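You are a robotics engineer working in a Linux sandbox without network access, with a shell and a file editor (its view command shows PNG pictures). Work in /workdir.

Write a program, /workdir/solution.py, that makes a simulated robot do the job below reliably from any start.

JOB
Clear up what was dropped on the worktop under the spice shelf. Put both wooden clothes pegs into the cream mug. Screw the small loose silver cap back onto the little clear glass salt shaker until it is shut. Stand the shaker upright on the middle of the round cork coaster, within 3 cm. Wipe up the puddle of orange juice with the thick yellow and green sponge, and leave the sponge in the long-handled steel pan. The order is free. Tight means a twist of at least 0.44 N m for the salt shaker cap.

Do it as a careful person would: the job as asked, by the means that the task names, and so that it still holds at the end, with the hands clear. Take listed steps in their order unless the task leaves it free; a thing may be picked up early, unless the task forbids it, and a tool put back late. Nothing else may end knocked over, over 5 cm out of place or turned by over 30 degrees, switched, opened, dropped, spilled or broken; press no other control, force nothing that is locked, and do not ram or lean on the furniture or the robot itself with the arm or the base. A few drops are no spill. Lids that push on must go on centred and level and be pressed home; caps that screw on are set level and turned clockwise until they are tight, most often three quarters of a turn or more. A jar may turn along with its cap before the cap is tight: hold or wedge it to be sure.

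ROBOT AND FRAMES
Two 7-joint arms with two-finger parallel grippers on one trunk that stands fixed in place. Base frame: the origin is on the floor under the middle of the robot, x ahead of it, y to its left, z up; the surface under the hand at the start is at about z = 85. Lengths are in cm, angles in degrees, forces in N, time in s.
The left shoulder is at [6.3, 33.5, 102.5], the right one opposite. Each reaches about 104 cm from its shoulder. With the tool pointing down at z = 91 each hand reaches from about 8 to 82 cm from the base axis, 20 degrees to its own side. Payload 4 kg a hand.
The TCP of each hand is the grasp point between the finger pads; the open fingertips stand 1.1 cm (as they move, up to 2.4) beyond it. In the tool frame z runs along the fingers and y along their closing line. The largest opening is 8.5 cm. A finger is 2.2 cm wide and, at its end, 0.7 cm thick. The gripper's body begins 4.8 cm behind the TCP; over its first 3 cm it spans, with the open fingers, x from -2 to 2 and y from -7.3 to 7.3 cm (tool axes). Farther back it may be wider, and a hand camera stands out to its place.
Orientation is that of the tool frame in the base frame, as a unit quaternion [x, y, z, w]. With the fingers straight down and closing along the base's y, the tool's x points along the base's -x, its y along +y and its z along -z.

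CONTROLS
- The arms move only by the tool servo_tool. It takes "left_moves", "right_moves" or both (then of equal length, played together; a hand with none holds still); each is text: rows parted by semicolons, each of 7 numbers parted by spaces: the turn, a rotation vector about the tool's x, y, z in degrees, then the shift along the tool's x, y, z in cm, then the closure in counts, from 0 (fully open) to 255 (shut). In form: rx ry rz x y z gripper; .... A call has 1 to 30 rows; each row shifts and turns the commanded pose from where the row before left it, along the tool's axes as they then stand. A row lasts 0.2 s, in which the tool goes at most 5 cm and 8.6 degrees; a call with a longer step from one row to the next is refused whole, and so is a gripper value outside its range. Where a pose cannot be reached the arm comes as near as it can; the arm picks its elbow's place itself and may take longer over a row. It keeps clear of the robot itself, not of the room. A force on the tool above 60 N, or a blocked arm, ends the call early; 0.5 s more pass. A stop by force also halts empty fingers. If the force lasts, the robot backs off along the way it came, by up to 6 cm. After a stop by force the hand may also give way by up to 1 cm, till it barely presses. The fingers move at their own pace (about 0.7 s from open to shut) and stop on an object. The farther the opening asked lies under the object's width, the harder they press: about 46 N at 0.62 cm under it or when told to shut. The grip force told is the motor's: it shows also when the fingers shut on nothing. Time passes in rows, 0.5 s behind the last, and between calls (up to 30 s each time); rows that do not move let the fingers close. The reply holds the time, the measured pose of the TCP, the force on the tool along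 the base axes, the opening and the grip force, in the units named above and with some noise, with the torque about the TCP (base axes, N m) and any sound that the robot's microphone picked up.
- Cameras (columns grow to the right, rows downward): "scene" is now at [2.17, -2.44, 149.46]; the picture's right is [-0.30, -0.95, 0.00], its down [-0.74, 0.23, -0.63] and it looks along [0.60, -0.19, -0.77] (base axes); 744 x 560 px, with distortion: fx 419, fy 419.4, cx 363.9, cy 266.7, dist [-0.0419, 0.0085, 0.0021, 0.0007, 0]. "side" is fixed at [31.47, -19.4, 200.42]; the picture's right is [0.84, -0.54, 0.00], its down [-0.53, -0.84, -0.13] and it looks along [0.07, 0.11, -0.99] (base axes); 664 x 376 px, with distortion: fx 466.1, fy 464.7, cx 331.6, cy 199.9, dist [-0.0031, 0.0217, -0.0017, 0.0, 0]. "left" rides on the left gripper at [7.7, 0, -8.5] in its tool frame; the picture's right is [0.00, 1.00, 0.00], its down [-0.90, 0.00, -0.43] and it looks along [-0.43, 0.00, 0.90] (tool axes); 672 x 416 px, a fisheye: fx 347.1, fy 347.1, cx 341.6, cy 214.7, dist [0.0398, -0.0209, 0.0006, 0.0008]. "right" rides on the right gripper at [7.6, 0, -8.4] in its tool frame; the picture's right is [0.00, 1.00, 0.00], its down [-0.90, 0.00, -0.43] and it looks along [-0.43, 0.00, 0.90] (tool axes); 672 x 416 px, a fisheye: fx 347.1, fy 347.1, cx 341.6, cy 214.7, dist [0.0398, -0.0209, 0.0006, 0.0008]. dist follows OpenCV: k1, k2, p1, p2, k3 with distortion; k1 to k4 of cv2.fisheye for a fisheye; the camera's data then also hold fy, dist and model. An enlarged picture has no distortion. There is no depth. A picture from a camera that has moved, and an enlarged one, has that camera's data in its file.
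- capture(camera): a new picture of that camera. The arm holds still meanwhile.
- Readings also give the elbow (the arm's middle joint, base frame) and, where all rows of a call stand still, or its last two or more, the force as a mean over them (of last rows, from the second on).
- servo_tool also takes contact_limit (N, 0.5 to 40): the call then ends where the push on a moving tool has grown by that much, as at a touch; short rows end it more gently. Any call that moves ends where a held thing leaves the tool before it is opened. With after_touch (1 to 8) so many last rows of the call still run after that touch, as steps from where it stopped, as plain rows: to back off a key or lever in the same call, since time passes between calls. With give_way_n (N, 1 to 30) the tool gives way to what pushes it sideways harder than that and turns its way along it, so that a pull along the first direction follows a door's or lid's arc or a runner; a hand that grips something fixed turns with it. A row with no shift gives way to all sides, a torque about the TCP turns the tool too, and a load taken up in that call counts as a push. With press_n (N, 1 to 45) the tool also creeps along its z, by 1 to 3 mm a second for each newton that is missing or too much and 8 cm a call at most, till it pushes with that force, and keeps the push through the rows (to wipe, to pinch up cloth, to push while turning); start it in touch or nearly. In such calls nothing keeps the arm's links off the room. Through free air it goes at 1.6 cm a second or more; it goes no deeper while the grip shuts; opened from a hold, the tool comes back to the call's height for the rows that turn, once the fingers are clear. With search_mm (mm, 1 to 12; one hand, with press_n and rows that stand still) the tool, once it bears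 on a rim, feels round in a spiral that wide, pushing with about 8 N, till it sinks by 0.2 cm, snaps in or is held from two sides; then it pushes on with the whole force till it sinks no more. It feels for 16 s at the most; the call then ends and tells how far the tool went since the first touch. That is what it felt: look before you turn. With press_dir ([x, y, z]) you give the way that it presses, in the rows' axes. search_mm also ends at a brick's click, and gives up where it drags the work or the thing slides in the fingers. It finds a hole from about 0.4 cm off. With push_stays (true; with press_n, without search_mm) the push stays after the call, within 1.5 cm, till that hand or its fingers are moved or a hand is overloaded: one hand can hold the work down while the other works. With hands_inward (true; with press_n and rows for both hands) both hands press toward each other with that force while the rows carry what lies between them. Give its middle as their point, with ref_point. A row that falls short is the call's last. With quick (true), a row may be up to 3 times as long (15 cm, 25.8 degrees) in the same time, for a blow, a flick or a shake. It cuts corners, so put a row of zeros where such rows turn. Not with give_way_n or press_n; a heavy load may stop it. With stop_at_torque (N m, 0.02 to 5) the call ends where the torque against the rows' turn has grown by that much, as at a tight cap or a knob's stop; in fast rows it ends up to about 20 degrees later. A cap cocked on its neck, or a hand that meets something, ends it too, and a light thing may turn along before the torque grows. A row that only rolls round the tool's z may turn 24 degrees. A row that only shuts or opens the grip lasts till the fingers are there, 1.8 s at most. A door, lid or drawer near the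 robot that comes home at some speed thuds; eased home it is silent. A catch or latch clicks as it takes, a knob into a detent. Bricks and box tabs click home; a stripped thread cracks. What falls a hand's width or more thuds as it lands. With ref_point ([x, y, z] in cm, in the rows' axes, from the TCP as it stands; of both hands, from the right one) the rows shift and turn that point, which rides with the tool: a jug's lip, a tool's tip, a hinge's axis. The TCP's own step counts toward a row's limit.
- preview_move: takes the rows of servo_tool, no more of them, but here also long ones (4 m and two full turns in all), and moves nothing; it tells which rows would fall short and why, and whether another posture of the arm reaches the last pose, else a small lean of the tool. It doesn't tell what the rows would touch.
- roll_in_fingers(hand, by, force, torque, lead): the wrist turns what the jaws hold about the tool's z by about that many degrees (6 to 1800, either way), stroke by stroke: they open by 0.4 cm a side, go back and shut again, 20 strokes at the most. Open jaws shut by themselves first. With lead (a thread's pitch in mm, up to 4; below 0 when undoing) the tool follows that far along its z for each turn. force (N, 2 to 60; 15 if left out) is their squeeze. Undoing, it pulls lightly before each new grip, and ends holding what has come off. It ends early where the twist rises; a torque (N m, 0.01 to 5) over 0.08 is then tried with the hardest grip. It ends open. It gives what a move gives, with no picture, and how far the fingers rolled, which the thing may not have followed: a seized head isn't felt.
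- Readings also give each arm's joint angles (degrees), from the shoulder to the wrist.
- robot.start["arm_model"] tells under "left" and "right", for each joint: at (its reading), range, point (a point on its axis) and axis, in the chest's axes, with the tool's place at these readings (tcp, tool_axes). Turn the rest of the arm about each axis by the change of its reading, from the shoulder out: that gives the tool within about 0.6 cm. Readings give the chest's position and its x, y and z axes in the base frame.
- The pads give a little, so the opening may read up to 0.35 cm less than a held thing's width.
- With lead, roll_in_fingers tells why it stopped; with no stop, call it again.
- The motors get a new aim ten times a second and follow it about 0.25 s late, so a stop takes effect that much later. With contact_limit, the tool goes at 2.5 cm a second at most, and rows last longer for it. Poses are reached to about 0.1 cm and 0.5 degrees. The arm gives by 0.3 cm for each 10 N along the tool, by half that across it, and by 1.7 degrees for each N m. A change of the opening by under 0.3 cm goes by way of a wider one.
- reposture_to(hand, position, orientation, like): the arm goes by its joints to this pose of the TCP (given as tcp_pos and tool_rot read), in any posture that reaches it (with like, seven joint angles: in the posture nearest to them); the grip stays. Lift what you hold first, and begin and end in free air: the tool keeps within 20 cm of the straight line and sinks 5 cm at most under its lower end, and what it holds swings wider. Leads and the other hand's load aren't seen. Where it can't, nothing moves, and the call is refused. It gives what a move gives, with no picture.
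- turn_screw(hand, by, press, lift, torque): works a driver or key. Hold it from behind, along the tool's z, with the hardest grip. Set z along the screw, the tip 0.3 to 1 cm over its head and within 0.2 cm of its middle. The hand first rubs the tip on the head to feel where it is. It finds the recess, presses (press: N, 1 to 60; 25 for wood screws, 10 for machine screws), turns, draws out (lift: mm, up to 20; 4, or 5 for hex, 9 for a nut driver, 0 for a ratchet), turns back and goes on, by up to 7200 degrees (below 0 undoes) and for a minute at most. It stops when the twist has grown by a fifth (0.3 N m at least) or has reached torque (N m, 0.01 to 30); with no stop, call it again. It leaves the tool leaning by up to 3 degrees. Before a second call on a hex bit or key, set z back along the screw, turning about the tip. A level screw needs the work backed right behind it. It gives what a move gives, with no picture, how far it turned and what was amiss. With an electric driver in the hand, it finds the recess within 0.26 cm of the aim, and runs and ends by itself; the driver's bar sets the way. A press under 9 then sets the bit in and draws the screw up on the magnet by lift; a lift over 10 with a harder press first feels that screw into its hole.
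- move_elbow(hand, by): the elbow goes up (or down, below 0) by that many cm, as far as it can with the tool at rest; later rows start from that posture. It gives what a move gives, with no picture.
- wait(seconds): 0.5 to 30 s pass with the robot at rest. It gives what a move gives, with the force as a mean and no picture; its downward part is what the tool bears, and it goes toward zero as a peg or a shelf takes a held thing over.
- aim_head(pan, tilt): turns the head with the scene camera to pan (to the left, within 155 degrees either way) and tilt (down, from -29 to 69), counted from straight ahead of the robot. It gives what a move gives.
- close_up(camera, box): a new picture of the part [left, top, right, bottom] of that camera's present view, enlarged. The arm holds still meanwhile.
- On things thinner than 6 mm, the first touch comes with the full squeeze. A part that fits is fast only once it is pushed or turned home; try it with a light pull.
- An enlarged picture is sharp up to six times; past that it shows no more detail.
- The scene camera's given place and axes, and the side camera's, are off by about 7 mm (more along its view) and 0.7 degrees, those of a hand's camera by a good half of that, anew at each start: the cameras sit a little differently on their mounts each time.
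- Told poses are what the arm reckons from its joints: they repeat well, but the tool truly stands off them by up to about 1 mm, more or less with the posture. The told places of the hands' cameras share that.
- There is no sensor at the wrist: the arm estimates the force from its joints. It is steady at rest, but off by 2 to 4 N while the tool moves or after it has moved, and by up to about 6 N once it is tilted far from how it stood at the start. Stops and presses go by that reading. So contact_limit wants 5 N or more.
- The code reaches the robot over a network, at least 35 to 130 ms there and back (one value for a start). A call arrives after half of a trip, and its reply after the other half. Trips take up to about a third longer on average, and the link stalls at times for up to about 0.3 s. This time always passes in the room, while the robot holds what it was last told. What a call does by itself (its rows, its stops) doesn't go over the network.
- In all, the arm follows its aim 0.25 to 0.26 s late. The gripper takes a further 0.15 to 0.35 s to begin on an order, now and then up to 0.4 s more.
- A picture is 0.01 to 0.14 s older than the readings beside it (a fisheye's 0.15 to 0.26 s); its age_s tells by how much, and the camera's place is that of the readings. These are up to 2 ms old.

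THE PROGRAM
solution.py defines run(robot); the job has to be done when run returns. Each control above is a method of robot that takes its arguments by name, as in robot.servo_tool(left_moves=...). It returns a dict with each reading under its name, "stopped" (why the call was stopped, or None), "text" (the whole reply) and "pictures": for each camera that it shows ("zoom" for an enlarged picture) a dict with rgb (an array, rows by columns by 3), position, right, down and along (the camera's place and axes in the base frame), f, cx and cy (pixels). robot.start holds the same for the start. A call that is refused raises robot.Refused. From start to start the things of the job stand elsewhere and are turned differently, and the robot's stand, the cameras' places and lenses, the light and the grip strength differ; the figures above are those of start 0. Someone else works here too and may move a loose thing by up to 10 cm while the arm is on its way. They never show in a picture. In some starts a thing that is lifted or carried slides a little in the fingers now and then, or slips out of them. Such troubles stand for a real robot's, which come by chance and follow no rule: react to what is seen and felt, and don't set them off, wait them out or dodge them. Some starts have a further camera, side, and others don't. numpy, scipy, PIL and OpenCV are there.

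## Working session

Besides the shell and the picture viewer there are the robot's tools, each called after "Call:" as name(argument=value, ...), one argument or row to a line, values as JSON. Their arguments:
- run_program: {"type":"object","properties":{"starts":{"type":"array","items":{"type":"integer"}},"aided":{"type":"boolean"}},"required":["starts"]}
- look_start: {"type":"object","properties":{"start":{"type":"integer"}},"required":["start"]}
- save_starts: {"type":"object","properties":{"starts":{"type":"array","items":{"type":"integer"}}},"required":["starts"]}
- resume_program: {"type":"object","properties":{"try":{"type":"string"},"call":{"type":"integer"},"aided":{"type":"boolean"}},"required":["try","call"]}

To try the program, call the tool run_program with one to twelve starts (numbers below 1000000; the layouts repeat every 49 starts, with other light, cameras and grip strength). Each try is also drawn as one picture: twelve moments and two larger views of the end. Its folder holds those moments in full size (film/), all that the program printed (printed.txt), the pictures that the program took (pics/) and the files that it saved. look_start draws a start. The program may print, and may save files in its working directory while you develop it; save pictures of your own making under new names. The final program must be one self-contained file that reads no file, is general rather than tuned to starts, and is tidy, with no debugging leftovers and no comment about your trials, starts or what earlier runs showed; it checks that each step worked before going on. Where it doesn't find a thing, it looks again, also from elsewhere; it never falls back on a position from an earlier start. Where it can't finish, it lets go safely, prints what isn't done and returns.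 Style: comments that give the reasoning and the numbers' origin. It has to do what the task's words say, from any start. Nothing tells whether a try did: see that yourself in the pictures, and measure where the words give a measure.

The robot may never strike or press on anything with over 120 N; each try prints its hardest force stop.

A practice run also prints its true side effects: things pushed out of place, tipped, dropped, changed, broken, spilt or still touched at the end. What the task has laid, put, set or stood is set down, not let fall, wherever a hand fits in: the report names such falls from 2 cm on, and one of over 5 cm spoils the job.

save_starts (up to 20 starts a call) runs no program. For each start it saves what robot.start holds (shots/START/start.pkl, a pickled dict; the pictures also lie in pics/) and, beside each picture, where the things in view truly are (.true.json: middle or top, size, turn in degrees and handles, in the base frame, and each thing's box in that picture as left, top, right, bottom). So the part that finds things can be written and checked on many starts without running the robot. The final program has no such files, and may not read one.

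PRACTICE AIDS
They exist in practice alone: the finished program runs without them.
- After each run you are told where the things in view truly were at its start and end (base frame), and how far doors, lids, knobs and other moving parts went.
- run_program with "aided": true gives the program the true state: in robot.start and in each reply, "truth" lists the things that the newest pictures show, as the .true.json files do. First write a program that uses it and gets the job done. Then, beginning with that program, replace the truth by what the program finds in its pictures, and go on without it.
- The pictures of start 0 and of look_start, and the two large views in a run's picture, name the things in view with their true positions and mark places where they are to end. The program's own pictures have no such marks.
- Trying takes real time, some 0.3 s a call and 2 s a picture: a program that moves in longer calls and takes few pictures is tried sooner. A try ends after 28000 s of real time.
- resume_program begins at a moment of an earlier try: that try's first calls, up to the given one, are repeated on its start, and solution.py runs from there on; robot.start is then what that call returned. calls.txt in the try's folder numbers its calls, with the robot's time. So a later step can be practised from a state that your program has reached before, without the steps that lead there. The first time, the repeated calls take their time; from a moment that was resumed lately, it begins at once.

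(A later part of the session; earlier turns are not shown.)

```bash
cd /workdir; cat src/60_things.py src/40_room.py
```

```text
# ---------------------------------------------------------------------------
# The things and how they are recognised
#
# Sizes and colours were measured in calibrated pictures of the things.
# ---------------------------------------------------------------------------

def shape(name, height, half=(0.0, 0.0), radius=0.0, wall=0.0):
    return Solid(name, np.zeros(2), TABLE + height, half, radius, wall=wall, bottom=TABLE)


# In the order in which they are looked for: the plainest first.
SHAPES = {solid.name: solid for solid in (
    shape("carton", 20.6, (3.05, 4.5)), shape("bottle", 27.3, (2.6, 2.6), 1.4),
    shape("pad", 0.9, (7.5, 5.0)), shape("coaster", 0.6, radius=5.0),
    shape("sponge", 3.2, (4.1, 2.6), 0.4), shape("mug", 9.5, radius=3.95, wall=0.45),
    shape("pan", 7.2, radius=7.3, wall=0.7), shape("cap", 1.3, radius=1.8),
    shape("peg", 1.0, (3.6, 0.68)), shape("shaker", 7.8, radius=2.1))}
# Rims: (height over the worktop, radius, width) of the band of edges they show.
RIMS = {"mug": (9.45, 3.7, 0.18), "pan": (7.0, 6.95, 0.15), "cap": (1.3, 1.58, 0.07)}
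# Tall things are found by bands of their print, (height, colour), any of which may be hidden.
TALL = {"carton": ((0.7, "green"), (9.0, "white"), (19.4, "green")), "bottle": ((6.0, "yellow"),)}
# Handles: (distance from the axis, height) of two points on their top, and half their width.
HANDLES = {"mug": ((4.7, 7.6), (6.4, 7.4), 0.55), "pan": ((12.0, 8.1), (20.5, 9.3), 1.1)}


def kind_of(name):
    return name.split()[0]


def with_handle(solid):
    """The solids that make up a thing; a handle points along the thing's yaw."""
    if solid.name not in HANDLES:
        return [solid]
    inner, outer, radius, top = (4.7, 7.0, 0.8, 8.4) if solid.name == "mug" else (8.0, 20.5, 1.4, 9.9)
    return [solid, Solid("handle", solid.xy + heading(solid.yaw) * (inner + outer) / 2, TABLE + top,
                         ((outer - inner) / 2, 0), radius, solid.yaw)]


def colour(kind, tone):
    """How well a tone fits a material, from 0 to 1.  All of the marble's colours,
    from slate to beige, lie on the line red = yellow / 2; wood and metal lie
    on the red side of it, by a tint of 0.09 and 0.05."""
    red, yellow, light = np.moveaxis(tone, -1, 0)
    tint = red - yellow / 2
    if kind in ("sponge", "green"):
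        return ramp(red, -0.15, -0.3)
    if kind == "white":
        return ramp(light, 0.2, 0.7) * ramp(red, -0.15, -0.07)
    if kind == "yellow":
        return ramp(yellow, 0.5, 0.8) * ramp(red, 0.3, 0.22) * ramp(red, -0.1, 0.0)
    if kind == "pad":
        return ramp(tint, 0.1, 0.2) * ramp(yellow, 0.35, 0.25)
    if kind == "coaster":
        return ramp(red, 0.14, 0.22) * ramp(red, 0.44, 0.37) * ramp(yellow, 0.1, 0.2)
    if kind == "juice":
        return ramp(red, 0.3, 0.38) * ramp(yellow, 0.3, 0.4)
    if kind == "peg":
        return ramp(tint, 0.015, 0.085) * ramp(yellow, 0.0, 0.12)
    if kind == "mug":
        return ramp(yellow, 0.0, 0.08) * ramp(red, 0.24, 0.18) * ramp(red, -0.05, 0.02)
    if kind == "mug handle":
        return ramp(light, 0.0, 1.2) * ramp(tint, -0.06, -0.02)
    if kind == "pan handle":
        return ramp(light, -0.1, -0.4) * ramp(tint, 0.02, 0.06)
    return ramp(tint, 0.01, 0.04) * ramp(yellow, 0.09, 0.02)  # bare metal


def outline_score(solid, field, step, yaw, band, from_front=False):
    """How much more of a colour lies within a solid's outline than in a band round
    it.  A tall thing hides what is behind it, so only the band in front counts."""
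    points = kernel_points(np.hypot(*solid.half) + solid.radius + band + step, step)
    outside = replace(solid, yaw=yaw).beside(points)
    inside = ramp(outside, step / 2, -step / 2)
    around = (1 - inside) * ramp(outside, band + step / 2, band - step / 2)
    if from_front:
        inside, around = inside * (points[..., 0] < -1), around * (points[..., 0] < -1)
    return average(field, inside) - average(field, around)


def ring_score(edges, step, radius, width):
    """How well the edges run along a circle: about 0.7 for a true rim.  This is a geometric
    mean over six sectors, so that a line or an arc won't do; three of them may be hidden."""
    points = kernel_points(radius + 2 * width + step, step)
    angle = np.arctan2(points[..., 1], points[..., 0])
    ring = np.exp(-0.5 * ((np.linalg.norm(points, axis=-1) - radius) / max(width, step / 2)) ** 2)
    logs = []
    for sector in range(6):
        arc = ring * (np.floor(3 * angle / np.pi) % 6 == sector)
        kernels = arc * np.cos(2 * angle), arc * np.sin(2 * angle)
        fit = sum(average(edges[..., k], kernel) * np.abs(kernel).sum() for k, kernel in enumerate(kernels))
        logs.append(np.log(np.maximum(fit / arc.sum(), 0) + 0.1))
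    seen = np.isfinite(logs).sum(0)
    return np.where(seen >= 3, np.exp(np.nansum(logs, 0) / np.maximum(seen, 1)) - 0.1, np.nan)


def foot_score(mug, view):
    """How well a view shows the near half of the mug's foot, pale above the darker
    worktop, within 1.3 cm of its place: 0.7 or more, against 0.6 for anything else."""
    grid = Grid.around(mug.xy, 6, 0.15)
    light, seen = view.sample(grid.at_height(TABLE + 0.4), view.tone[..., 2])
    slope = np.dstack(np.gradient(blur(light, 1), grid.step))
    slope /= np.where(seen, np.hypot(np.linalg.norm(slope, axis=-1), 0.5), np.nan)[..., None]
    points = kernel_points(4.3, grid.step)
    radius = np.linalg.norm(points, axis=-1) + 1e-6
    arc = np.exp(-0.5 * ((radius - 3.8) / 0.15) ** 2) * (points @ (view.position[:2] - mug.xy) > 0)
    score = -2 / np.pi * sum(average(slope[..., k], arc * points[..., k] / radius) for k in (0, 1))
    return np.nan_to_num(score)[np.linalg.norm(grid.xy - mug.xy, axis=-1) < 1.3].max()


def disc_mean(field, step, radius):
    return average(field, np.linalg.norm(kernel_points(radius + step, step), axis=-1) <= radius)


def search(name, views, grid, known=(), yaws=None, allowed=True, height=0.0):
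    """The best place for a thing among the allowed cells of a grid, as (score, solid).
    Scores run up to about 1, and are -1 where nothing is seen.  Known things are
    no candidates.  The thing may be raised by a height."""
    kind = kind_of(name)
    solid, best = replace(SHAPES[kind], name=name), (-1.0, None)
    taken = np.zeros(grid.xy.shape[:2], bool)
    for other in known:
        taken |= other.beside(grid.xy) < (solid.radius - 0.5 if kind in RIMS else 0.3)
    if kind in RIMS:
        level, radius, width = RIMS[kind]
        tone = consensus(views, grid, TABLE + level + height)
        score = ring_score(edge_field(views, grid, TABLE + level + height), grid.step, radius, width)
        inside = np.maximum(colour(kind, tone), colour("sponge", tone) * (kind == "pan"))
        score *= 0.6 + 0.8 * np.nan_to_num(disc_mean(inside, grid.step, radius), nan=0.5)
        if kind == "cap":  # it mirrors the ceiling, which makes it brighter than all but the palest veins
            score *= 0.6 + 0.4 * ramp(outline_score(replace(solid, radius=radius), tone[..., 2], grid.step, 0, 0.6), 0, 0.6)
        scores = [(0.0, score * ~taken)]
    elif kind in TALL:
        fields = [colour(band, consensus(views, grid, TABLE + level)) for level, band in TALL[kind]]
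        scores = [(0.0, np.nan_to_num([outline_score(solid, field, grid.step, 0, 1.2, True) for field in fields]).mean(0))]
    else:
        field = colour(kind, consensus(views, grid, solid.top - 0.2 + height))
        field[taken] = 0
        if not solid.half[0]:
            yaws = [0]
        scores = ((yaw, outline_score(solid, field, grid.step, yaw, 0.6 if kind == "peg" else 1.2))
                  for yaw in (range(0, 180, 10) if yaws is None else yaws))
    for yaw, score in scores:
        cell, value = peak(np.where(allowed & np.isfinite(score), score, -1.0))
        if value > best[0]:
            best = value, replace(solid, yaw=float(yaw)).at(grid.place(cell), TABLE + height)
    return best


def search_near(solid, views, reach, known=()):
    """Searches within a reach of where a thing is taken to be: finely and at about
    the same yaw if the reach is short, else coarsely first."""
    size, fine = np.hypot(*solid.half) + solid.radius, reach < 2
    grid = Grid.around(solid.xy, size + reach + 1.3, (0.06 if size < 4 else 0.1) if fine else 0.15)
    allowed = np.linalg.norm(grid.xy - solid.xy, axis=-1) <= reach
    yaws = solid.yaw + np.arange(-12, 13, 2) if fine else None
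    score, found = search(solid.name, views, grid, known, yaws, allowed, solid.bottom - TABLE)
    if found and not fine:
        return search_near(found, views, 0.8, known)
    if found and kind_of(found.name) == "peg":
        found.yaw = nose_bearing(found, views)
    return score, found


def nose_bearing(peg, views):
    """A peg's middle line is wood towards its nose, but a dark gap between its tails."""
    ends = peg.xy + np.outer([1, -1], np.linspace(1.8, 3.4, 9))[..., None] * heading(peg.yaw)
    lead = 0.0
    for view in views:
        tone, seen = view.sample(np.dstack([ends, np.full((2, 9), peg.top)]), view.tone)
        lead += seen.all() * (tone[0, :, 2] - tone[1, :, 2]).mean()
    return peg.yaw if lead >= 0 else wrap(peg.yaw + 180)


def handle_bearing(solid, views):
    """(score, bearing) of the strip that stands out most in the handle's colour."""
    near, far, half = HANDLES[solid.name]
    angles, (reach, height) = np.arange(0, 360, 3), np.linspace(near, far, 8).T
    across = half * np.array([-2.4, -1.7, -0.5, 0, 0.5, 1.7, 2.4])
    points = np.empty((len(angles), len(across), len(reach), 3))
    points[..., :2] = solid.xy + (heading(angles).T[:, None, None] * reach[:, None]
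                                  + heading(angles + 90).T[:, None, None] * across[:, None, None])
    points[..., 2] = TABLE + height
    votes = []
    for view in views:
        tone, seen = view.sample(points.reshape(len(angles), -1, 3), view.tone)
        strips = np.where(seen, colour(solid.name + " handle", tone), np.nan).reshape(points.shape[:3]).mean(2)
        votes.append(strips[:, 2:5].mean(1) - np.maximum(strips[:, :2].mean(1), strips[:, 5:].mean(1)))
    score = np.nansum(votes, 0) / np.maximum(np.isfinite(votes).sum(0), 1)
    return score.max(), float(angles[np.argmax(score)])


def in_sight(view, solid, others):
    """The share of a thing's outline that neither the robot nor other things hide."""
    ring = heading(np.arange(0, 360, 30)).T
    outline = (ring * solid.radius + np.clip(2 * ring, -1, 1) * solid.half) @ [heading(solid.yaw), heading(solid.yaw + 90)]
    level = TABLE + np.mean([band[0] for band in TALL[solid.name]]) if solid.name in TALL else solid.top
    points = np.c_[solid.xy + outline, np.full(len(ring), level)]
    seen = view.sample(points[None])[1][0]
    sight = view.position - points
    rays = points + np.arange(0.5, 40, 1.0)[:, None, None] * sight / np.linalg.norm(sight, axis=1, keepdims=True)
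    for other in others:
        seen &= (replace(other, wall=0.0).distance(rays) > 0).all(0)
    return seen.mean()


def wet_cells(views, grid, known):
    """Where juice lies.  Single cells of its colour are grain."""
    wet = colour("juice", consensus(views, grid, TABLE)) > 0.5
    for solid in known:
        wet &= solid.beside(grid.xy) > 0.5
    return ndimage.binary_opening(wet, np.ones((2, 2)))


# ---------------------------------------------------------------------------
# The room
# ---------------------------------------------------------------------------

@dataclass
class Room:
    """Where the wall behind the worktop (x) and the one on its right (y) stand."""
    back: float
    side: float

    @property
    def front(self):
        return self.back - 63  # the worktop's depth

    @classmethod
    def measure(cls, views):
        """The worktop is darker than the walls, so each wall's foot is the
        line along which the pictures most steadily get brighter outwards."""
        grid = Grid((10, 110), (-80, 30), 0.25)
        maps = [view.sample(grid.at_height(TABLE)) for view in views]

        def border(axis, outwards, span, along):
            across, other = (grid.x, grid.y) if axis == 0 else (grid.y, grid.x)
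            keep = (other > along[0]) & (other < along[1])
            votes, weight = np.zeros(len(across)), np.full(len(across), 0.2 * keep.sum())
            for rgb, seen in maps:
                light = np.moveaxis(np.log(rgb.mean(2) + 8), axis, 0)[:, keep]
                light = ndimage.uniform_filter(light, (5, 9))
                seen = ndimage.minimum_filter1d(np.moveaxis(seen, axis, 0)[:, keep], 13, axis=0)
                step = outwards * (np.roll(light, -3, 0) - np.roll(light, 3, 0))
                votes += (np.tanh(step / 0.4) * seen).sum(1)
                weight += seen.sum(1)
            score = np.where((across > span[0]) & (across < span[1]), votes / weight, -1)
            return float(across[np.argmax(score)])

        back = border(0, 1, (72, 107), (-45, 25))
        return cls(back, border(1, -1, (-77, -42), (back - 60, back - 3)))

    def solids(self):
        """The fixtures, measured in pictures from the two walls: a shelf 25 cm
        deep, 46.5 cm over the worktop, with jars on it and brackets under it,
        and the tap, 110 to 121 cm from the side wall.  The robot's trunk is
        kept clear too, since rows would fall short near it."""
        return [block("wall", (-150, 200), (self.side - 50, self.side), (0, 300)),
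                block("back wall", (self.back, self.back + 50), (-200, 200), (0, 300)),
                block("worktop", (self.front, self.back + 50), (-200, 200), (0, TABLE)),
                block("shelf", (self.back - 25, self.back), (-200, 200), (TABLE + 46.5, 200)),
                block("brackets", (self.back - 9, self.back), (-200, 200), (TABLE + 35, 200)),
                block("tap", (self.back - 27, self.back), (self.side + 108, self.side + 123), (0, TABLE + 31)),
                Solid("trunk", np.zeros(2), 165, radius=10)]

    def grid(self, step):
        """The worktop from the side wall to the sink, which begins 88 cm from it."""
        return Grid((self.front - 1, self.back), (self.side, self.side + 90), step)
```

```bash
cd /workdir; cat src/50_motion.py; cat tmp/un.py tmp/t34.py tmp/log.py; cat runs/050_start39/printed.txt
```

```text
# ---------------------------------------------------------------------------
# Planning and carrying out moves
# ---------------------------------------------------------------------------

class Trouble(Exception):
    """A step did not go as planned; the job looks again and retries it."""


NO_LOAD = np.zeros((0, 4))
PAD_SPHERES = 16  # the first spheres of hand_spheres() are the finger pads
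FLAT = ("worktop", "pad", "coaster")


@dataclass
class Leg:
    """A straight move, with one end pose for each option that is weighed."""
    poses: np.ndarray
    opening: float
    load: np.ndarray = None  # spheres of what the hand holds, in the tool's frame
    touching: tuple = ()     # solids that the pads and the load may meet
    ignoring: tuple = ()     # solids that will be elsewhere by then
    margin: float = 0.25
    other: np.ndarray = None  # spheres of the other arm, if it will have moved by then
    lenient: bool = False     # whether part of the allowances for doubt is given up


@dataclass
class Plan:
    hand: str
    option: int
    route: np.ndarray   # waypoints up to the first leg's end
    poses: np.ndarray   # each leg's end
    joints: np.ndarray  # the posture after the last leg
    opening: float      # of the fingers on the route
    cost: float


class Motion:
    """Plays moves through in a model of the arm before the robot makes them,
    since servo_tool does not keep the arm off the room."""

    TRAVEL_MARGIN = 1.0  # least clearance on the way; the lagging arm cuts corners
    COMFORT = 2.5        # more clearance than the margin plus this is worth nothing
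    LEAST_SLACK = 8      # nearer to a joint's limit the arm swings its elbow in its own way

    def __init__(self, robot):
        self.robot = robot
        self.reading = dict(robot.start)
        self.arms = {hand: Arm(robot.start["arm_model"][hand], robot.start["chest position"],
                               robot.start["chest axes"]) for hand in HANDS}
        self.counts = {hand: counts_for(self.opening(hand)) for hand in HANDS}
        self.load = {hand: NO_LOAD for hand in HANDS}
        self.solids = lambda: []
        self.random = np.random.default_rng(0)

    # -- readings ----------------------------------------------------------

    def call(self, control, **arguments):
        try:
            reply = getattr(self.robot, control)(**arguments)
        except self.robot.Refused as refusal:
            raise Trouble(f"{control} was refused: {refusal}") from None
        self.reading.update(reply)
        return reply

    def joints(self, hand):
        return np.array(self.reading[hand + "_joint angles"], float)

    def opening(self, hand):
        return self.reading[hand + "_opening"]

    def tool(self, hand):
        return (np.array(self.reading[hand + "_tcp_pos"], float),
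                Rotation.from_quat(self.reading[hand + "_tool_rot"]).as_matrix())

    def pose(self, hand):
        return self.unwound(hand, pose_of(*self.tool(hand)), self.joints(hand)[6])

    def unwound(self, hand, poses, last_joint=0.0):
        """The last joint reads about the yaw less the arm's own heading, which
        tells how many whole turns belong in the yaw."""
        arm, poses = self.arms[hand], np.array(poses, float)
        wrist = poses[..., :3] - 31 * axes_of(poses)[..., 2] - arm.shoulder
        expected = np.degrees(np.arctan2(wrist[..., 1], wrist[..., 0])) + arm.axes[0, 2] * last_joint
        poses[..., 5] = expected + wrap(poses[..., 5] - expected)
        return poses

    def body(self, hand, joints=None, opening=None):
        """The spheres (x, y, z, radius) of an arm with its load, by default as it stands."""
        spheres = np.vstack([hand_spheres(opening or self.opening(hand)), self.load[hand]])
        centres, radii = self.arms[hand].spheres((self.joints(hand) if joints is None else joints)[None], spheres)
        return np.c_[centres[0], radii]

    # -- planning ----------------------------------------------------------

    def gaps(self, hand, centres, radii, leg):
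        """The least gap to each solid and to the other arm, for each set of
        spheres: pads, rest of the hand, load, links."""
        centres, radii = centres.astype(np.float32), radii.astype(np.float32)
        first_load, first_link = len(hand_spheres(0)), len(self.shape(leg))
        radii[first_link:] += Arm.ELBOW_DOUBT[:len(radii) - first_link] * (0.7 if leg.lenient else 1)
        meant_to_touch = np.zeros(len(radii), bool)
        meant_to_touch[:PAD_SPHERES] = meant_to_touch[first_load:first_link] = True
        solids, lowest = self.solids(), (centres[..., 2] - radii).min(0)
        gaps = np.full((len(solids) + 1, len(centres)), 9.0, np.float32)
        for gap, solid in zip(gaps, solids):
            near = lowest < solid.top + 4
            if solid.name in leg.touching:
                near &= ~meant_to_touch
            if near.any() and solid.name not in leg.ignoring:
                # The height of the worktop and of its mats is known far better than any other face.
                gap[:] = (solid.distance(centres[:, near]) - radii[near]).min(1) * (3 if solid.name in FLAT else 1)
                gap += leg.lenient * (3.0 if solid.name == "trunk" else 0.2)  # the robot avoids its trunk by itself
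        other = (self.body(other_hand(hand)) if leg.other is None else leg.other).astype(np.float32)
        other, big = other[other[:, 3] > 0.8], radii > 0.8
        if len(other):
            squares = ((centres[:, big] ** 2).sum(-1)[..., None] + (other[:, :3] ** 2).sum(1)
                       - 2 * centres[:, big] @ other[:, :3].T)
            # The thick links are modelled more roughly than the fingers, and get more room.
            gaps[-1] = ((np.sqrt(np.maximum(squares, 0)) - 1.1 * other[:, 3]).min(2) - 1.1 * radii[big]).min(1) - 0.2
        return gaps

    def clearance(self, hand, centres, radii, leg):
        return self.gaps(hand, centres, radii, leg).min(0)

    @staticmethod
    def shape(leg):
        return np.vstack([hand_spheres(leg.opening), NO_LOAD if leg.load is None else leg.load])

    def crowding(self, spare):
        """The cost of a clearance beyond the margin; none at all rules a move out."""
        return np.where(spare < 0, np.inf, 4 * np.maximum(0, 1 - spare / self.COMFORT) ** 2)

    def hand_costs(self, hand, legs):
        """A quick first weighing of the options, by the hand alone and its reach."""
        cost = 0
        for leg in legs:
            spheres, axes = self.shape(leg), axes_of(leg.poses)
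            centres = leg.poses[:, None, :3] + spheres[:, :3] @ axes.transpose(0, 2, 1)
            spare = self.clearance(hand, centres, spheres[:, 3], leg) - leg.margin
            # Upper arm and forearm together span 73.5 cm, folded up 24.
            span = np.linalg.norm(leg.poses[:, :3] - 31 * axes[..., 2] - self.arms[hand].shoulder, axis=1)
            cost = np.maximum(cost, self.crowding(spare) + np.where((span > 72.5) | (span < 26), np.inf, 0))
        return cost

    def play(self, hand, joints, start, leg, fine):
        """Follows a leg from the start poses: the postures at its end, the least
        gap to each solid, and the least room that the joints had."""
        arm, spheres = self.arms[hand], self.shape(leg)
        count = int(np.ceil(steps_between(start, leg.poses, 1.0 if fine else 3.0, 7.0).max()))
        poses = start + np.linspace(0, 1, max(count, 1) + 1)[1:, None, None] * (leg.poses - start)
        trail = [joints]
        for pose, tool in zip(poses, axes_of(poses)):
            trail.append(arm.follow(trail[-1], tool, pose[:, :3]))
        trail = np.array(trail)
        gaps = self.gaps(hand, *arm.spheres(trail[1:].reshape(-1, 7), spheres), leg)
        # A start close to a limit is no fault as long as the move leads away from it.
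        slack = arm.slack(trail[1:]) + np.maximum(3 * leg.lenient, self.LEAST_SLACK + 1 - arm.slack(joints))
        # Near a singular posture the joints whirl, and the model no longer holds.
        whirl = np.abs(np.diff(trail, axis=0)).max(2) > 25
        lost = np.linalg.norm(arm.forward(trail[-1])[3] - leg.poses[:, :3], axis=1) > 0.3
        return trail[-1], gaps.reshape(len(gaps), len(poses), -1).min(1), np.where(whirl | lost, -1, slack).min(0)

    def routes(self, hand, start, goal, scatter):
        """Pairs of waypoints between two poses: up, across and down at several
        heights, with and without drawing back from under the shelf; or random."""
        def lifted(pose, height, back):
            inward = self.arms[hand].shoulder[:2] - pose[:2]
            inward *= back * np.clip(np.linalg.norm(inward) - 35, 0, 16) / np.linalg.norm(inward)
            return shifted(pose, *inward, max(0, height - pose[2]))

        if not scatter:
            return [(lifted(start, height, first), lifted(goal, height, second))
                    for height in (0, 100, 108) for first in (0, 1) for second in (0, 1)]
        pairs = []
        for _ in range(24):
            ends = [lifted(pose, self.random.uniform(92, 114), self.random.uniform(0, 1)) for pose in (start, goal)]
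            for end in ends:
                end += self.random.normal(0, 1, 6) * [4, 6, 0, 15, 15, 20] * self.random.integers(2)
            pairs.append(tuple(ends))
        return pairs

    def plan(self, hand, legs, costs=0.0, after=None, earlier=None):
        """The best of the options, or None.  The first leg is reached by a route from where the
        arm stands, or from the end of the plan that it comes after.  An earlier plan's option is
        kept as long as it can be done, and work that has begun is not given up for a hair's breadth."""
        costs = costs - 20.0 * (np.arange(len(legs[0].poses)) == (earlier.option if earlier else -1))
        plan = self.search(hand, legs, costs, after)
        if plan is None and (earlier or any(map(len, self.load.values()))):
            plan = self.search(hand, [replace(leg, lenient=True) for leg in legs], costs, after)
        return plan

    def search(self, hand, legs, costs, after):
        """Tries the most promising options first, and on plain routes before random ones."""
        start, joints = (self.pose(hand), self.joints(hand)) if after is None else (after.poses[-1], after.joints)
        turns = self.unwound(hand, legs[0].poses) - legs[0].poses
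        legs = [replace(leg, poses=leg.poses + turns) for leg in legs]
        legs[0] = replace(legs[0], margin=max(legs[0].margin, self.TRAVEL_MARGIN))
        first_guess = costs + self.hand_costs(hand, legs) + steps_between(start, legs[0].poses, 60, 150)
        order = [i for i in np.argsort(first_guess) if np.isfinite(first_guess[i])]
        batches = [(order[i:i + 10], False) for i in range(0, min(len(order), 40), 10)]
        batches += [(order[i:20:4], True) for i in range(min(len(order), 4))]
        for options, scatter in batches:
            tries = [(i, pair) for i in options for pair in self.routes(hand, start, legs[0].poses[i], scatter)]
            plan = self.best_of(hand, start, joints, legs, costs, tries)
            if plan:
                return plan
        return None

    def best_of(self, hand, start, joints, legs, costs, tries):
        options, vias = np.array([i for i, _ in tries]), np.array([pair for _, pair in tries])
        stages = [replace(legs[0], poses=vias[:, 0]), replace(legs[0], poses=vias[:, 1])]
        stages += [replace(leg, poses=leg.poses[options]) for leg in legs]
        # The arm may begin closer to a solid than the margin; it must then not come closer still.
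        at_start = self.gaps(hand, *self.arms[hand].spheres(joints[None], self.shape(legs[0])), legs[0])
        alive, cost = np.arange(len(tries)), costs[options]
        poses, joints = np.tile(start, (len(tries), 1)), np.tile(joints, (len(tries), 1))
        for k, stage in enumerate(stages):
            stage = replace(stage, poses=stage.poses[alive])
            joints, gaps, slack = self.play(hand, joints, poses, stage, fine=k > 2)
            spare = (gaps - (np.minimum(stage.margin, at_start - 0.1) if k < 2 else stage.margin)).min(0)
            cost = (cost + 0.5 * self.crowding(spare) + steps_between(poses, stage.poses, 60, 150)
                    + np.where(slack < self.LEAST_SLACK, np.inf, np.maximum(0, 1 - slack / 30) ** 2))
            keep = np.isfinite(cost)
            if not keep.any():
                return None
            alive, cost, joints, poses = alive[keep], cost[keep], joints[keep], stage.poses[keep]
        best = np.argmin(cost)
        ends = np.array([stage.poses[alive[best]] for stage in stages])
        return Plan(hand, options[alive[best]], ends[:3], ends[2:], joints[best], legs[0].opening, cost[best])

    # -- moving ------------------------------------------------------------

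    def follow(self, hand, waypoints, speed=3.5, **limits):
        """Goes straight from waypoint to waypoint, at so many cm a row, with a row
        of rest at each.  Returns why the robot stopped early, if it did."""
        poses = [self.pose(hand)]
        for goal in np.atleast_2d(waypoints):
            start, count = poses[-1], int(np.ceil(steps_between(poses[-1], goal, speed, 7.0)))
            while count:
                line = np.linspace(start, goal, count + 1)
                axes = axes_of(line)
                if np.linalg.norm(rotation_vector(axes[:-1].transpose(0, 2, 1) @ axes[1:]), axis=1).max() < 7.5:
                    poses += list(line[1:]) + [goal]
                    break
                count += 1
        return self.trace(hand, poses[1:], **limits)

    def trace(self, hand, poses, **limits):
        """One row for each pose.  A press is always straight down."""
        for first in range(0, len(poses), 30):
            part = np.array(poses[first:first + 30])
            position, axes = self.tool(hand)
            if "press_n" in limits:
                limits["press_dir"] = (-UP @ axes).tolist()
            rows = []
            for next_position, next_axes in zip(part[:, :3], axes_of(part)):
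                rows.append(np.r_[rotation_vector(axes.T @ next_axes), (next_position - position) @ axes])
                position, axes = next_position, next_axes
            stopped = self.servo(hand, rows, **limits)
            if stopped:
                return stopped
            miss = 0 if "press_n" in limits else steps_between(self.pose(hand), part[-1], 0.8, 2.5)
            # An arm that began under load springs back by up to a centimetre, which one more row makes up.
            if miss > 2.5 or (miss > 1 and (len(poses) == 1 or self.trace(hand, part[-1:], **limits))):
                return "the arm fell short"
        return None

    def servo(self, hand, rows, **limits):
        text = "; ".join(" ".join(f"{value:.4f}" for value in row) + f" {self.counts[hand]}" for row in rows)
        return self.call("servo_tool", **{hand + "_moves": text}, **limits)["stopped"]

    def go(self, hand, waypoints, speed=3.5, **limits):
        stopped = self.follow(hand, waypoints, speed, **limits)
        if stopped:
            raise Trouble(f"the {hand} hand was stopped: {stopped}")

    def set_fingers(self, hand, opening):
        self.counts[hand] = counts_for(opening)
        self.servo(hand, [np.zeros(6)])
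        return self.opening(hand)

    def travel(self, hand, poses, costs=0.0):
        """Goes to the best of some poses in free air.  False if none can be reached."""
        plan = self.plan(hand, [Leg(np.atleast_2d(poses), self.opening(hand), self.load[hand])], costs)
        if plan:
            self.go(hand, plan.route)
        return plan is not None

    def straighten(self, hand):
        """Rows let the upper arm twist bit by bit, until the elbow hangs out
        sideways.  High in free air the joints can be set right on the spot:
        elbow up, and the wrist in the middle of its range."""
        arm, pose, joints = self.arms[hand], self.pose(hand), self.joints(hand)
        if abs(joints[2]) < 25 or pose[2] < 105 or len(self.load[hand]):
            return
        pose[5] = bearing(pose[:2] - arm.shoulder[:2])
        like, leg = arm.elbow_up(pose), Leg(pose[None], self.opening(hand))
        way = np.linspace(joints, like, 30)
        if self.clearance(hand, *arm.spheres(way, self.shape(leg)), leg).min() > self.TRAVEL_MARGIN:
            self.call("reposture_to", hand=hand, position=pose[:3].tolist(), like=like.tolist(),
                      orientation=Rotation.from_matrix(axes_of(pose)).as_quat().tolist())


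def other_hand(hand):
    return HANDS[1 - HANDS.index(hand)]
from lib import *
class Pics:
    """pictures of a run without log"""
    def __init__(s,run):
        s.dir='/workdir/runs/'+run
        s.files=sorted(glob.glob(s.dir+'/pics/*.png'),key=lambda p:int(os.path.basename(p).split('_')[0]))
        s.names=[os.path.basename(f)[:-4] for f in s.files]
    def pic(s,name):
        f=s.dir+'/pics/'+name
        j=json.load(open(f+'.json')); j['rgb']=cv2.imread(f+'.png')[...,::-1]; return j
if __name__=='__main__':
    P=Pics(sys.argv[1]); ims=[]
    for n in P.names:
        k=int(n.split('_')[0])
        if int(sys.argv[2])<=k<=int(sys.argv[3]):
            p=P.pic(n); v=View('x',p,np.zeros((1,4))); im=cv2.resize(p['rgb'],(400,270),interpolation=cv2.INTER_AREA).astype(float); im=np.clip(im*90/im.mean(),0,255).astype(np.uint8).copy()
            r=v.rays(np.array(v.rgb.shape[1::-1])/2)[0]; c=v.position+r*(89-v.position[2])/r[2]
            if len(sys.argv)>4:
                u=v.project(np.r_[eval(sys.argv[4]),89])*[400,270]/v.rgb.shape[1::-1]
                if np.abs(u).max()<2000: cv2.circle(im,tuple(u.astype(int)),4,(255,0,255),1)
            cv2.putText(im,'%s %s'%(n,c[:2].round(1)),(3,14),0,0.5,(255,255,0),1); ims.append(im)
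    save('/workdir/tmp/un.png',tile(ims,4))
from surv import *
# replay the finding part of each survey with the present code
for run in sys.argv[1:]:
    L=Log(run); E,S=surveys(L); TT=truths(L)
    for s in S:
        V=views_of(L,E,s)[1:]; T=TT[s[-1]]; st=L[s[0]]['state']; before=L.things(s[0]) if st else {}
        E.things={}; E.puddle=None; o=[]
        E.capped='cap' in T and T['cap'][0][1]>90
        for name in list(SHAPES)[:-2]+['peg 1','peg 2']:
            E.find(name,V,before)
            if name=='pan': E.find_juice(V)
        if E.capped:
            E.confirm_shaker=lambda c:o.append('closer look')
            E.find_shut_shaker(V,before)
        for k,x in E.things.items():
            t=T.get(kind_of(k)); e=min(np.linalg.norm(y[0]-x.xy) for y in t) if t else -1
            o.append(k+('(%.1f)'%e if e>0.45 else ''))
        print(run,s[0],' '.join(o),flush=True)
from lib import *
class Log(list):
    def __init__(s,run):
        s.dir=glob.glob(f'/workdir/runs/{run}*')[0] if not os.path.isdir(f'/workdir/runs/{run}') else f'/workdir/runs/{run}'
        f=open(s.dir+'/log.pkl','rb')
        while True:
            try: s.append(pickle.load(f))
            except EOFError: break
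        pics=sorted(p for p in glob.glob(s.dir+'/pics/*.png') if not os.path.basename(p).startswith('000'))
        want=[e for e in s if e['name'] in('capture','close_up') and 'refused' not in e['reply']]
        for e,p in zip(want,pics[-len(want):] if want else []): e['file']=p
        st=s[0]['reply']; s.arms={h:Arm(st['arm_model'][h],st['chest position'],st['chest axes']) for h in HANDS}
        R={}
        for e in s: R={**R,**e['reply']}; e['R']=R
    def motion(s,n):
        class Rb: start=s[0]['reply']
        M=Motion(Rb); M.reading=dict(s[n]['R']); st=s[n]['state']
        if st:
            M.load=st['load']; room=Room(*st['room']); M.solids=lambda:room.solids()+[p for t in s.things(n).values() for p in with_handle(t)]
        return M
    def things(s,n): return {k:Solid(**v) for k,v in s[n]['state']['things'].items()}
    def picture(s,n):
        e=s[n]; (k,p),=e['reply']['pictures'].items(); return e['args']['camera'],{**p,'rgb':cv2.imread(e['file'])[...,::-1]}
    def eyes(s,n):
        """Eyes as they were at call n (marble reference rebuilt from the first survey)"""
        E=Eyes.__new__(Eyes); st=s[n]['state']; E.room=Room(*st['room']); E.mounts=st['mounts']; E.things=s.things(n); E.capped=False; E.juice=np.zeros((0,2)); E.puddle=None; E.wary=False; E.trust=Counter(list(E.things))
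        if not hasattr(s,'marble'):
            s.marble=None; first=next(i for i,e in enumerate(s) if e['state'] and e['state']['mounts'])
            V=[s.view(i,E.mounts,E.room,None) for i in range(first) if 'file' in s[i]][1:]
            s.marble=consensus(V,E.room.grid(0.5),TABLE)
        E.marble=s.marble; E.motion=s.motion(n); return E
    def view(s,n,mounts=None,room=None,marble=0):
        if mounts is None:
            E=s.eyes(len(s)-1); mounts,room,marble=E.mounts,E.room,E.marble
        M=s.motion(n); cam,p=s.picture(n); v=View(cam,p,np.vstack([M.body(h) for h in HANDS])+[0,0,0,0.4]); v.mount(mounts[cam]); v.balance(room.grid(0.5),marble); return v
    def line(s,n):
        e=s[n]; R=e['R']; a=e['args']; h=a.get('hand') or ('left' if 'left_moves' in a else 'right' if 'right_moves' in a else None)
        st=[x for x in e['stack'] if x not in('f','call','servo','follow','run','<module>','_put','go','<listcomp>','<genexpr>','main','view_of','look')][:3]
        o='%d %.0fs %s %s'%(n,R['t'],e['name'].replace('servo_tool','sv'),'<'.join(st))
        if h:
            M=s.motion(n); o+=' %s %s o%.2f F%s'%(h[0],M.pose(h).round(1),R[h+'_opening'],np.round(R[h+'_contact_force']))
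        if 'file' in e: o+=' '+os.path.basename(e['file'])
        if e['reply'].get('stopped'): o+=' STOP '+e['reply']['stopped'][:90]
        if 'refused' in e['reply']: o+=' REFUSED '+e['reply']['refused']
        for l in e['reply'].get('text','').split('\n'):
            if 'sound' in l.lower() or 'heard' in l.lower(): o+=' ['+l[:60]+']'
        return o
    def gaps(s,n,hand):
        M=s.motion(n); B=M.body(hand); out=[]
        for so in M.solids():
            d=so.distance(B[:,:3])-B[:,3]; out.append((round(d.min(),1),so.name,int(d.argmin())-len(B)))
        return sorted(out)[:3]
if __name__=='__main__':
    L=Log(sys.argv[1])
    for n in range(int(sys.argv[2]),min(int(sys.argv[3]),len(L))): print(L.line(n))
def rows_of(e):
    a=e['args']; h='left' if 'left_moves' in a else 'right'
    return h,np.array([r.split() for r in a[h+'_moves'].split(';')],float)
def replay(L,n,show=True):
    h,rows=rows_of(L[n]); M=L.motion(n-1); A=M.arms[h]; q=M.joints(h); p,R=M.tool(h); sp=np.vstack([hand_spheres(M.opening(h)),M.load[h]])
    for k,r in enumerate(rows):
        p=p+R@r[3:6]; R=R@rotation(r[:3]); q=A.follow(q[None],R[None],p[None],3)[0]; c,rad=A.spheres(q[None],sp)
        g=sorted((round(float((s.distance(c[0])-rad).min()),1),s.name,int((s.distance(c[0])-rad).argmin())) for s in M.solids())[:2]
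        if show: print(k,pose_of(p,R).round(1),q.round(),g)
    if show: print('real',L[n]['R'][h+'_joint angles'])
    return q-L[n]['R'][h+'_joint angles']
NAMES={'salt shaker cap':'cap','coaster':'coaster','mug':'mug','milk pan':'pan','salt shaker':'shaker','sponge':'sponge','scouring pad':'pad','clothes peg':'peg'}
def truths(L):
    """for each call: {kind:[(xy,z,yaw,tilt)]} from the newest picture that showed it"""
    out,T=[],{}
    for e in L:
        new={}
        for t in e['reply'].get('truth',[]) if 'file' in e or e['n']==0 else []:
            if t['name'] in NAMES and 'centre' in t:
                n=NAMES[t['name']]; c=np.array(t['centre'][:2]); yaw=t.get('yaw',0)
                if n=='mug': c=c-1.9*heading(yaw)
                if n=='pan': c=c-7.3*heading(yaw)
                new.setdefault(n,[]).append((c,t['centre'][2],yaw,t.get('tilt',0)))
        if len(new.get('peg',[]))==1 and len(T.get('peg',[]))==2:
            new['peg']+=[max(T['peg'],key=lambda p:np.linalg.norm(p[0]-new['peg'][0][0]))]
        T={**T,**new}; out.append(T)
    return out
158 s: put the peg 1 into the mug.
Trouble: no hand has a way to take the peg 1.
212 s: put the peg 2 into the mug.
Trouble: no hand has a way to take the peg 2.
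271 s: wipe up the juice and leave the sponge in the pan.
363 s: screw the cap onto the shaker.
539 s: stand the shaker on the coaster.
581 s: put the peg 1 into the mug.
Trouble: no hand has a way to take the peg 1.
694 s: put the peg 2 into the mug.
Trouble: no hand has a way to take the peg 2.
808 s: put the peg 1 into the mug.
Trouble: no hand has a way to take the peg 1.
862 s: put the peg 2 into the mug.
Trouble: no hand has a way to take the peg 2.
917 s: put the peg 1 into the mug.
Trouble: no hand has a way to take the peg 1.
1030 s: put the peg 2 into the mug.
Trouble: no hand has a way to take the peg 2.
1144 s: put the peg 1 into the mug.
Trouble: no hand has a way to take the peg 1.
1199 s: put the peg 2 into the mug.
Trouble: no hand has a way to take the peg 2.
Not done: put the peg 1 into the mug; put the peg 2 into the mug.
```

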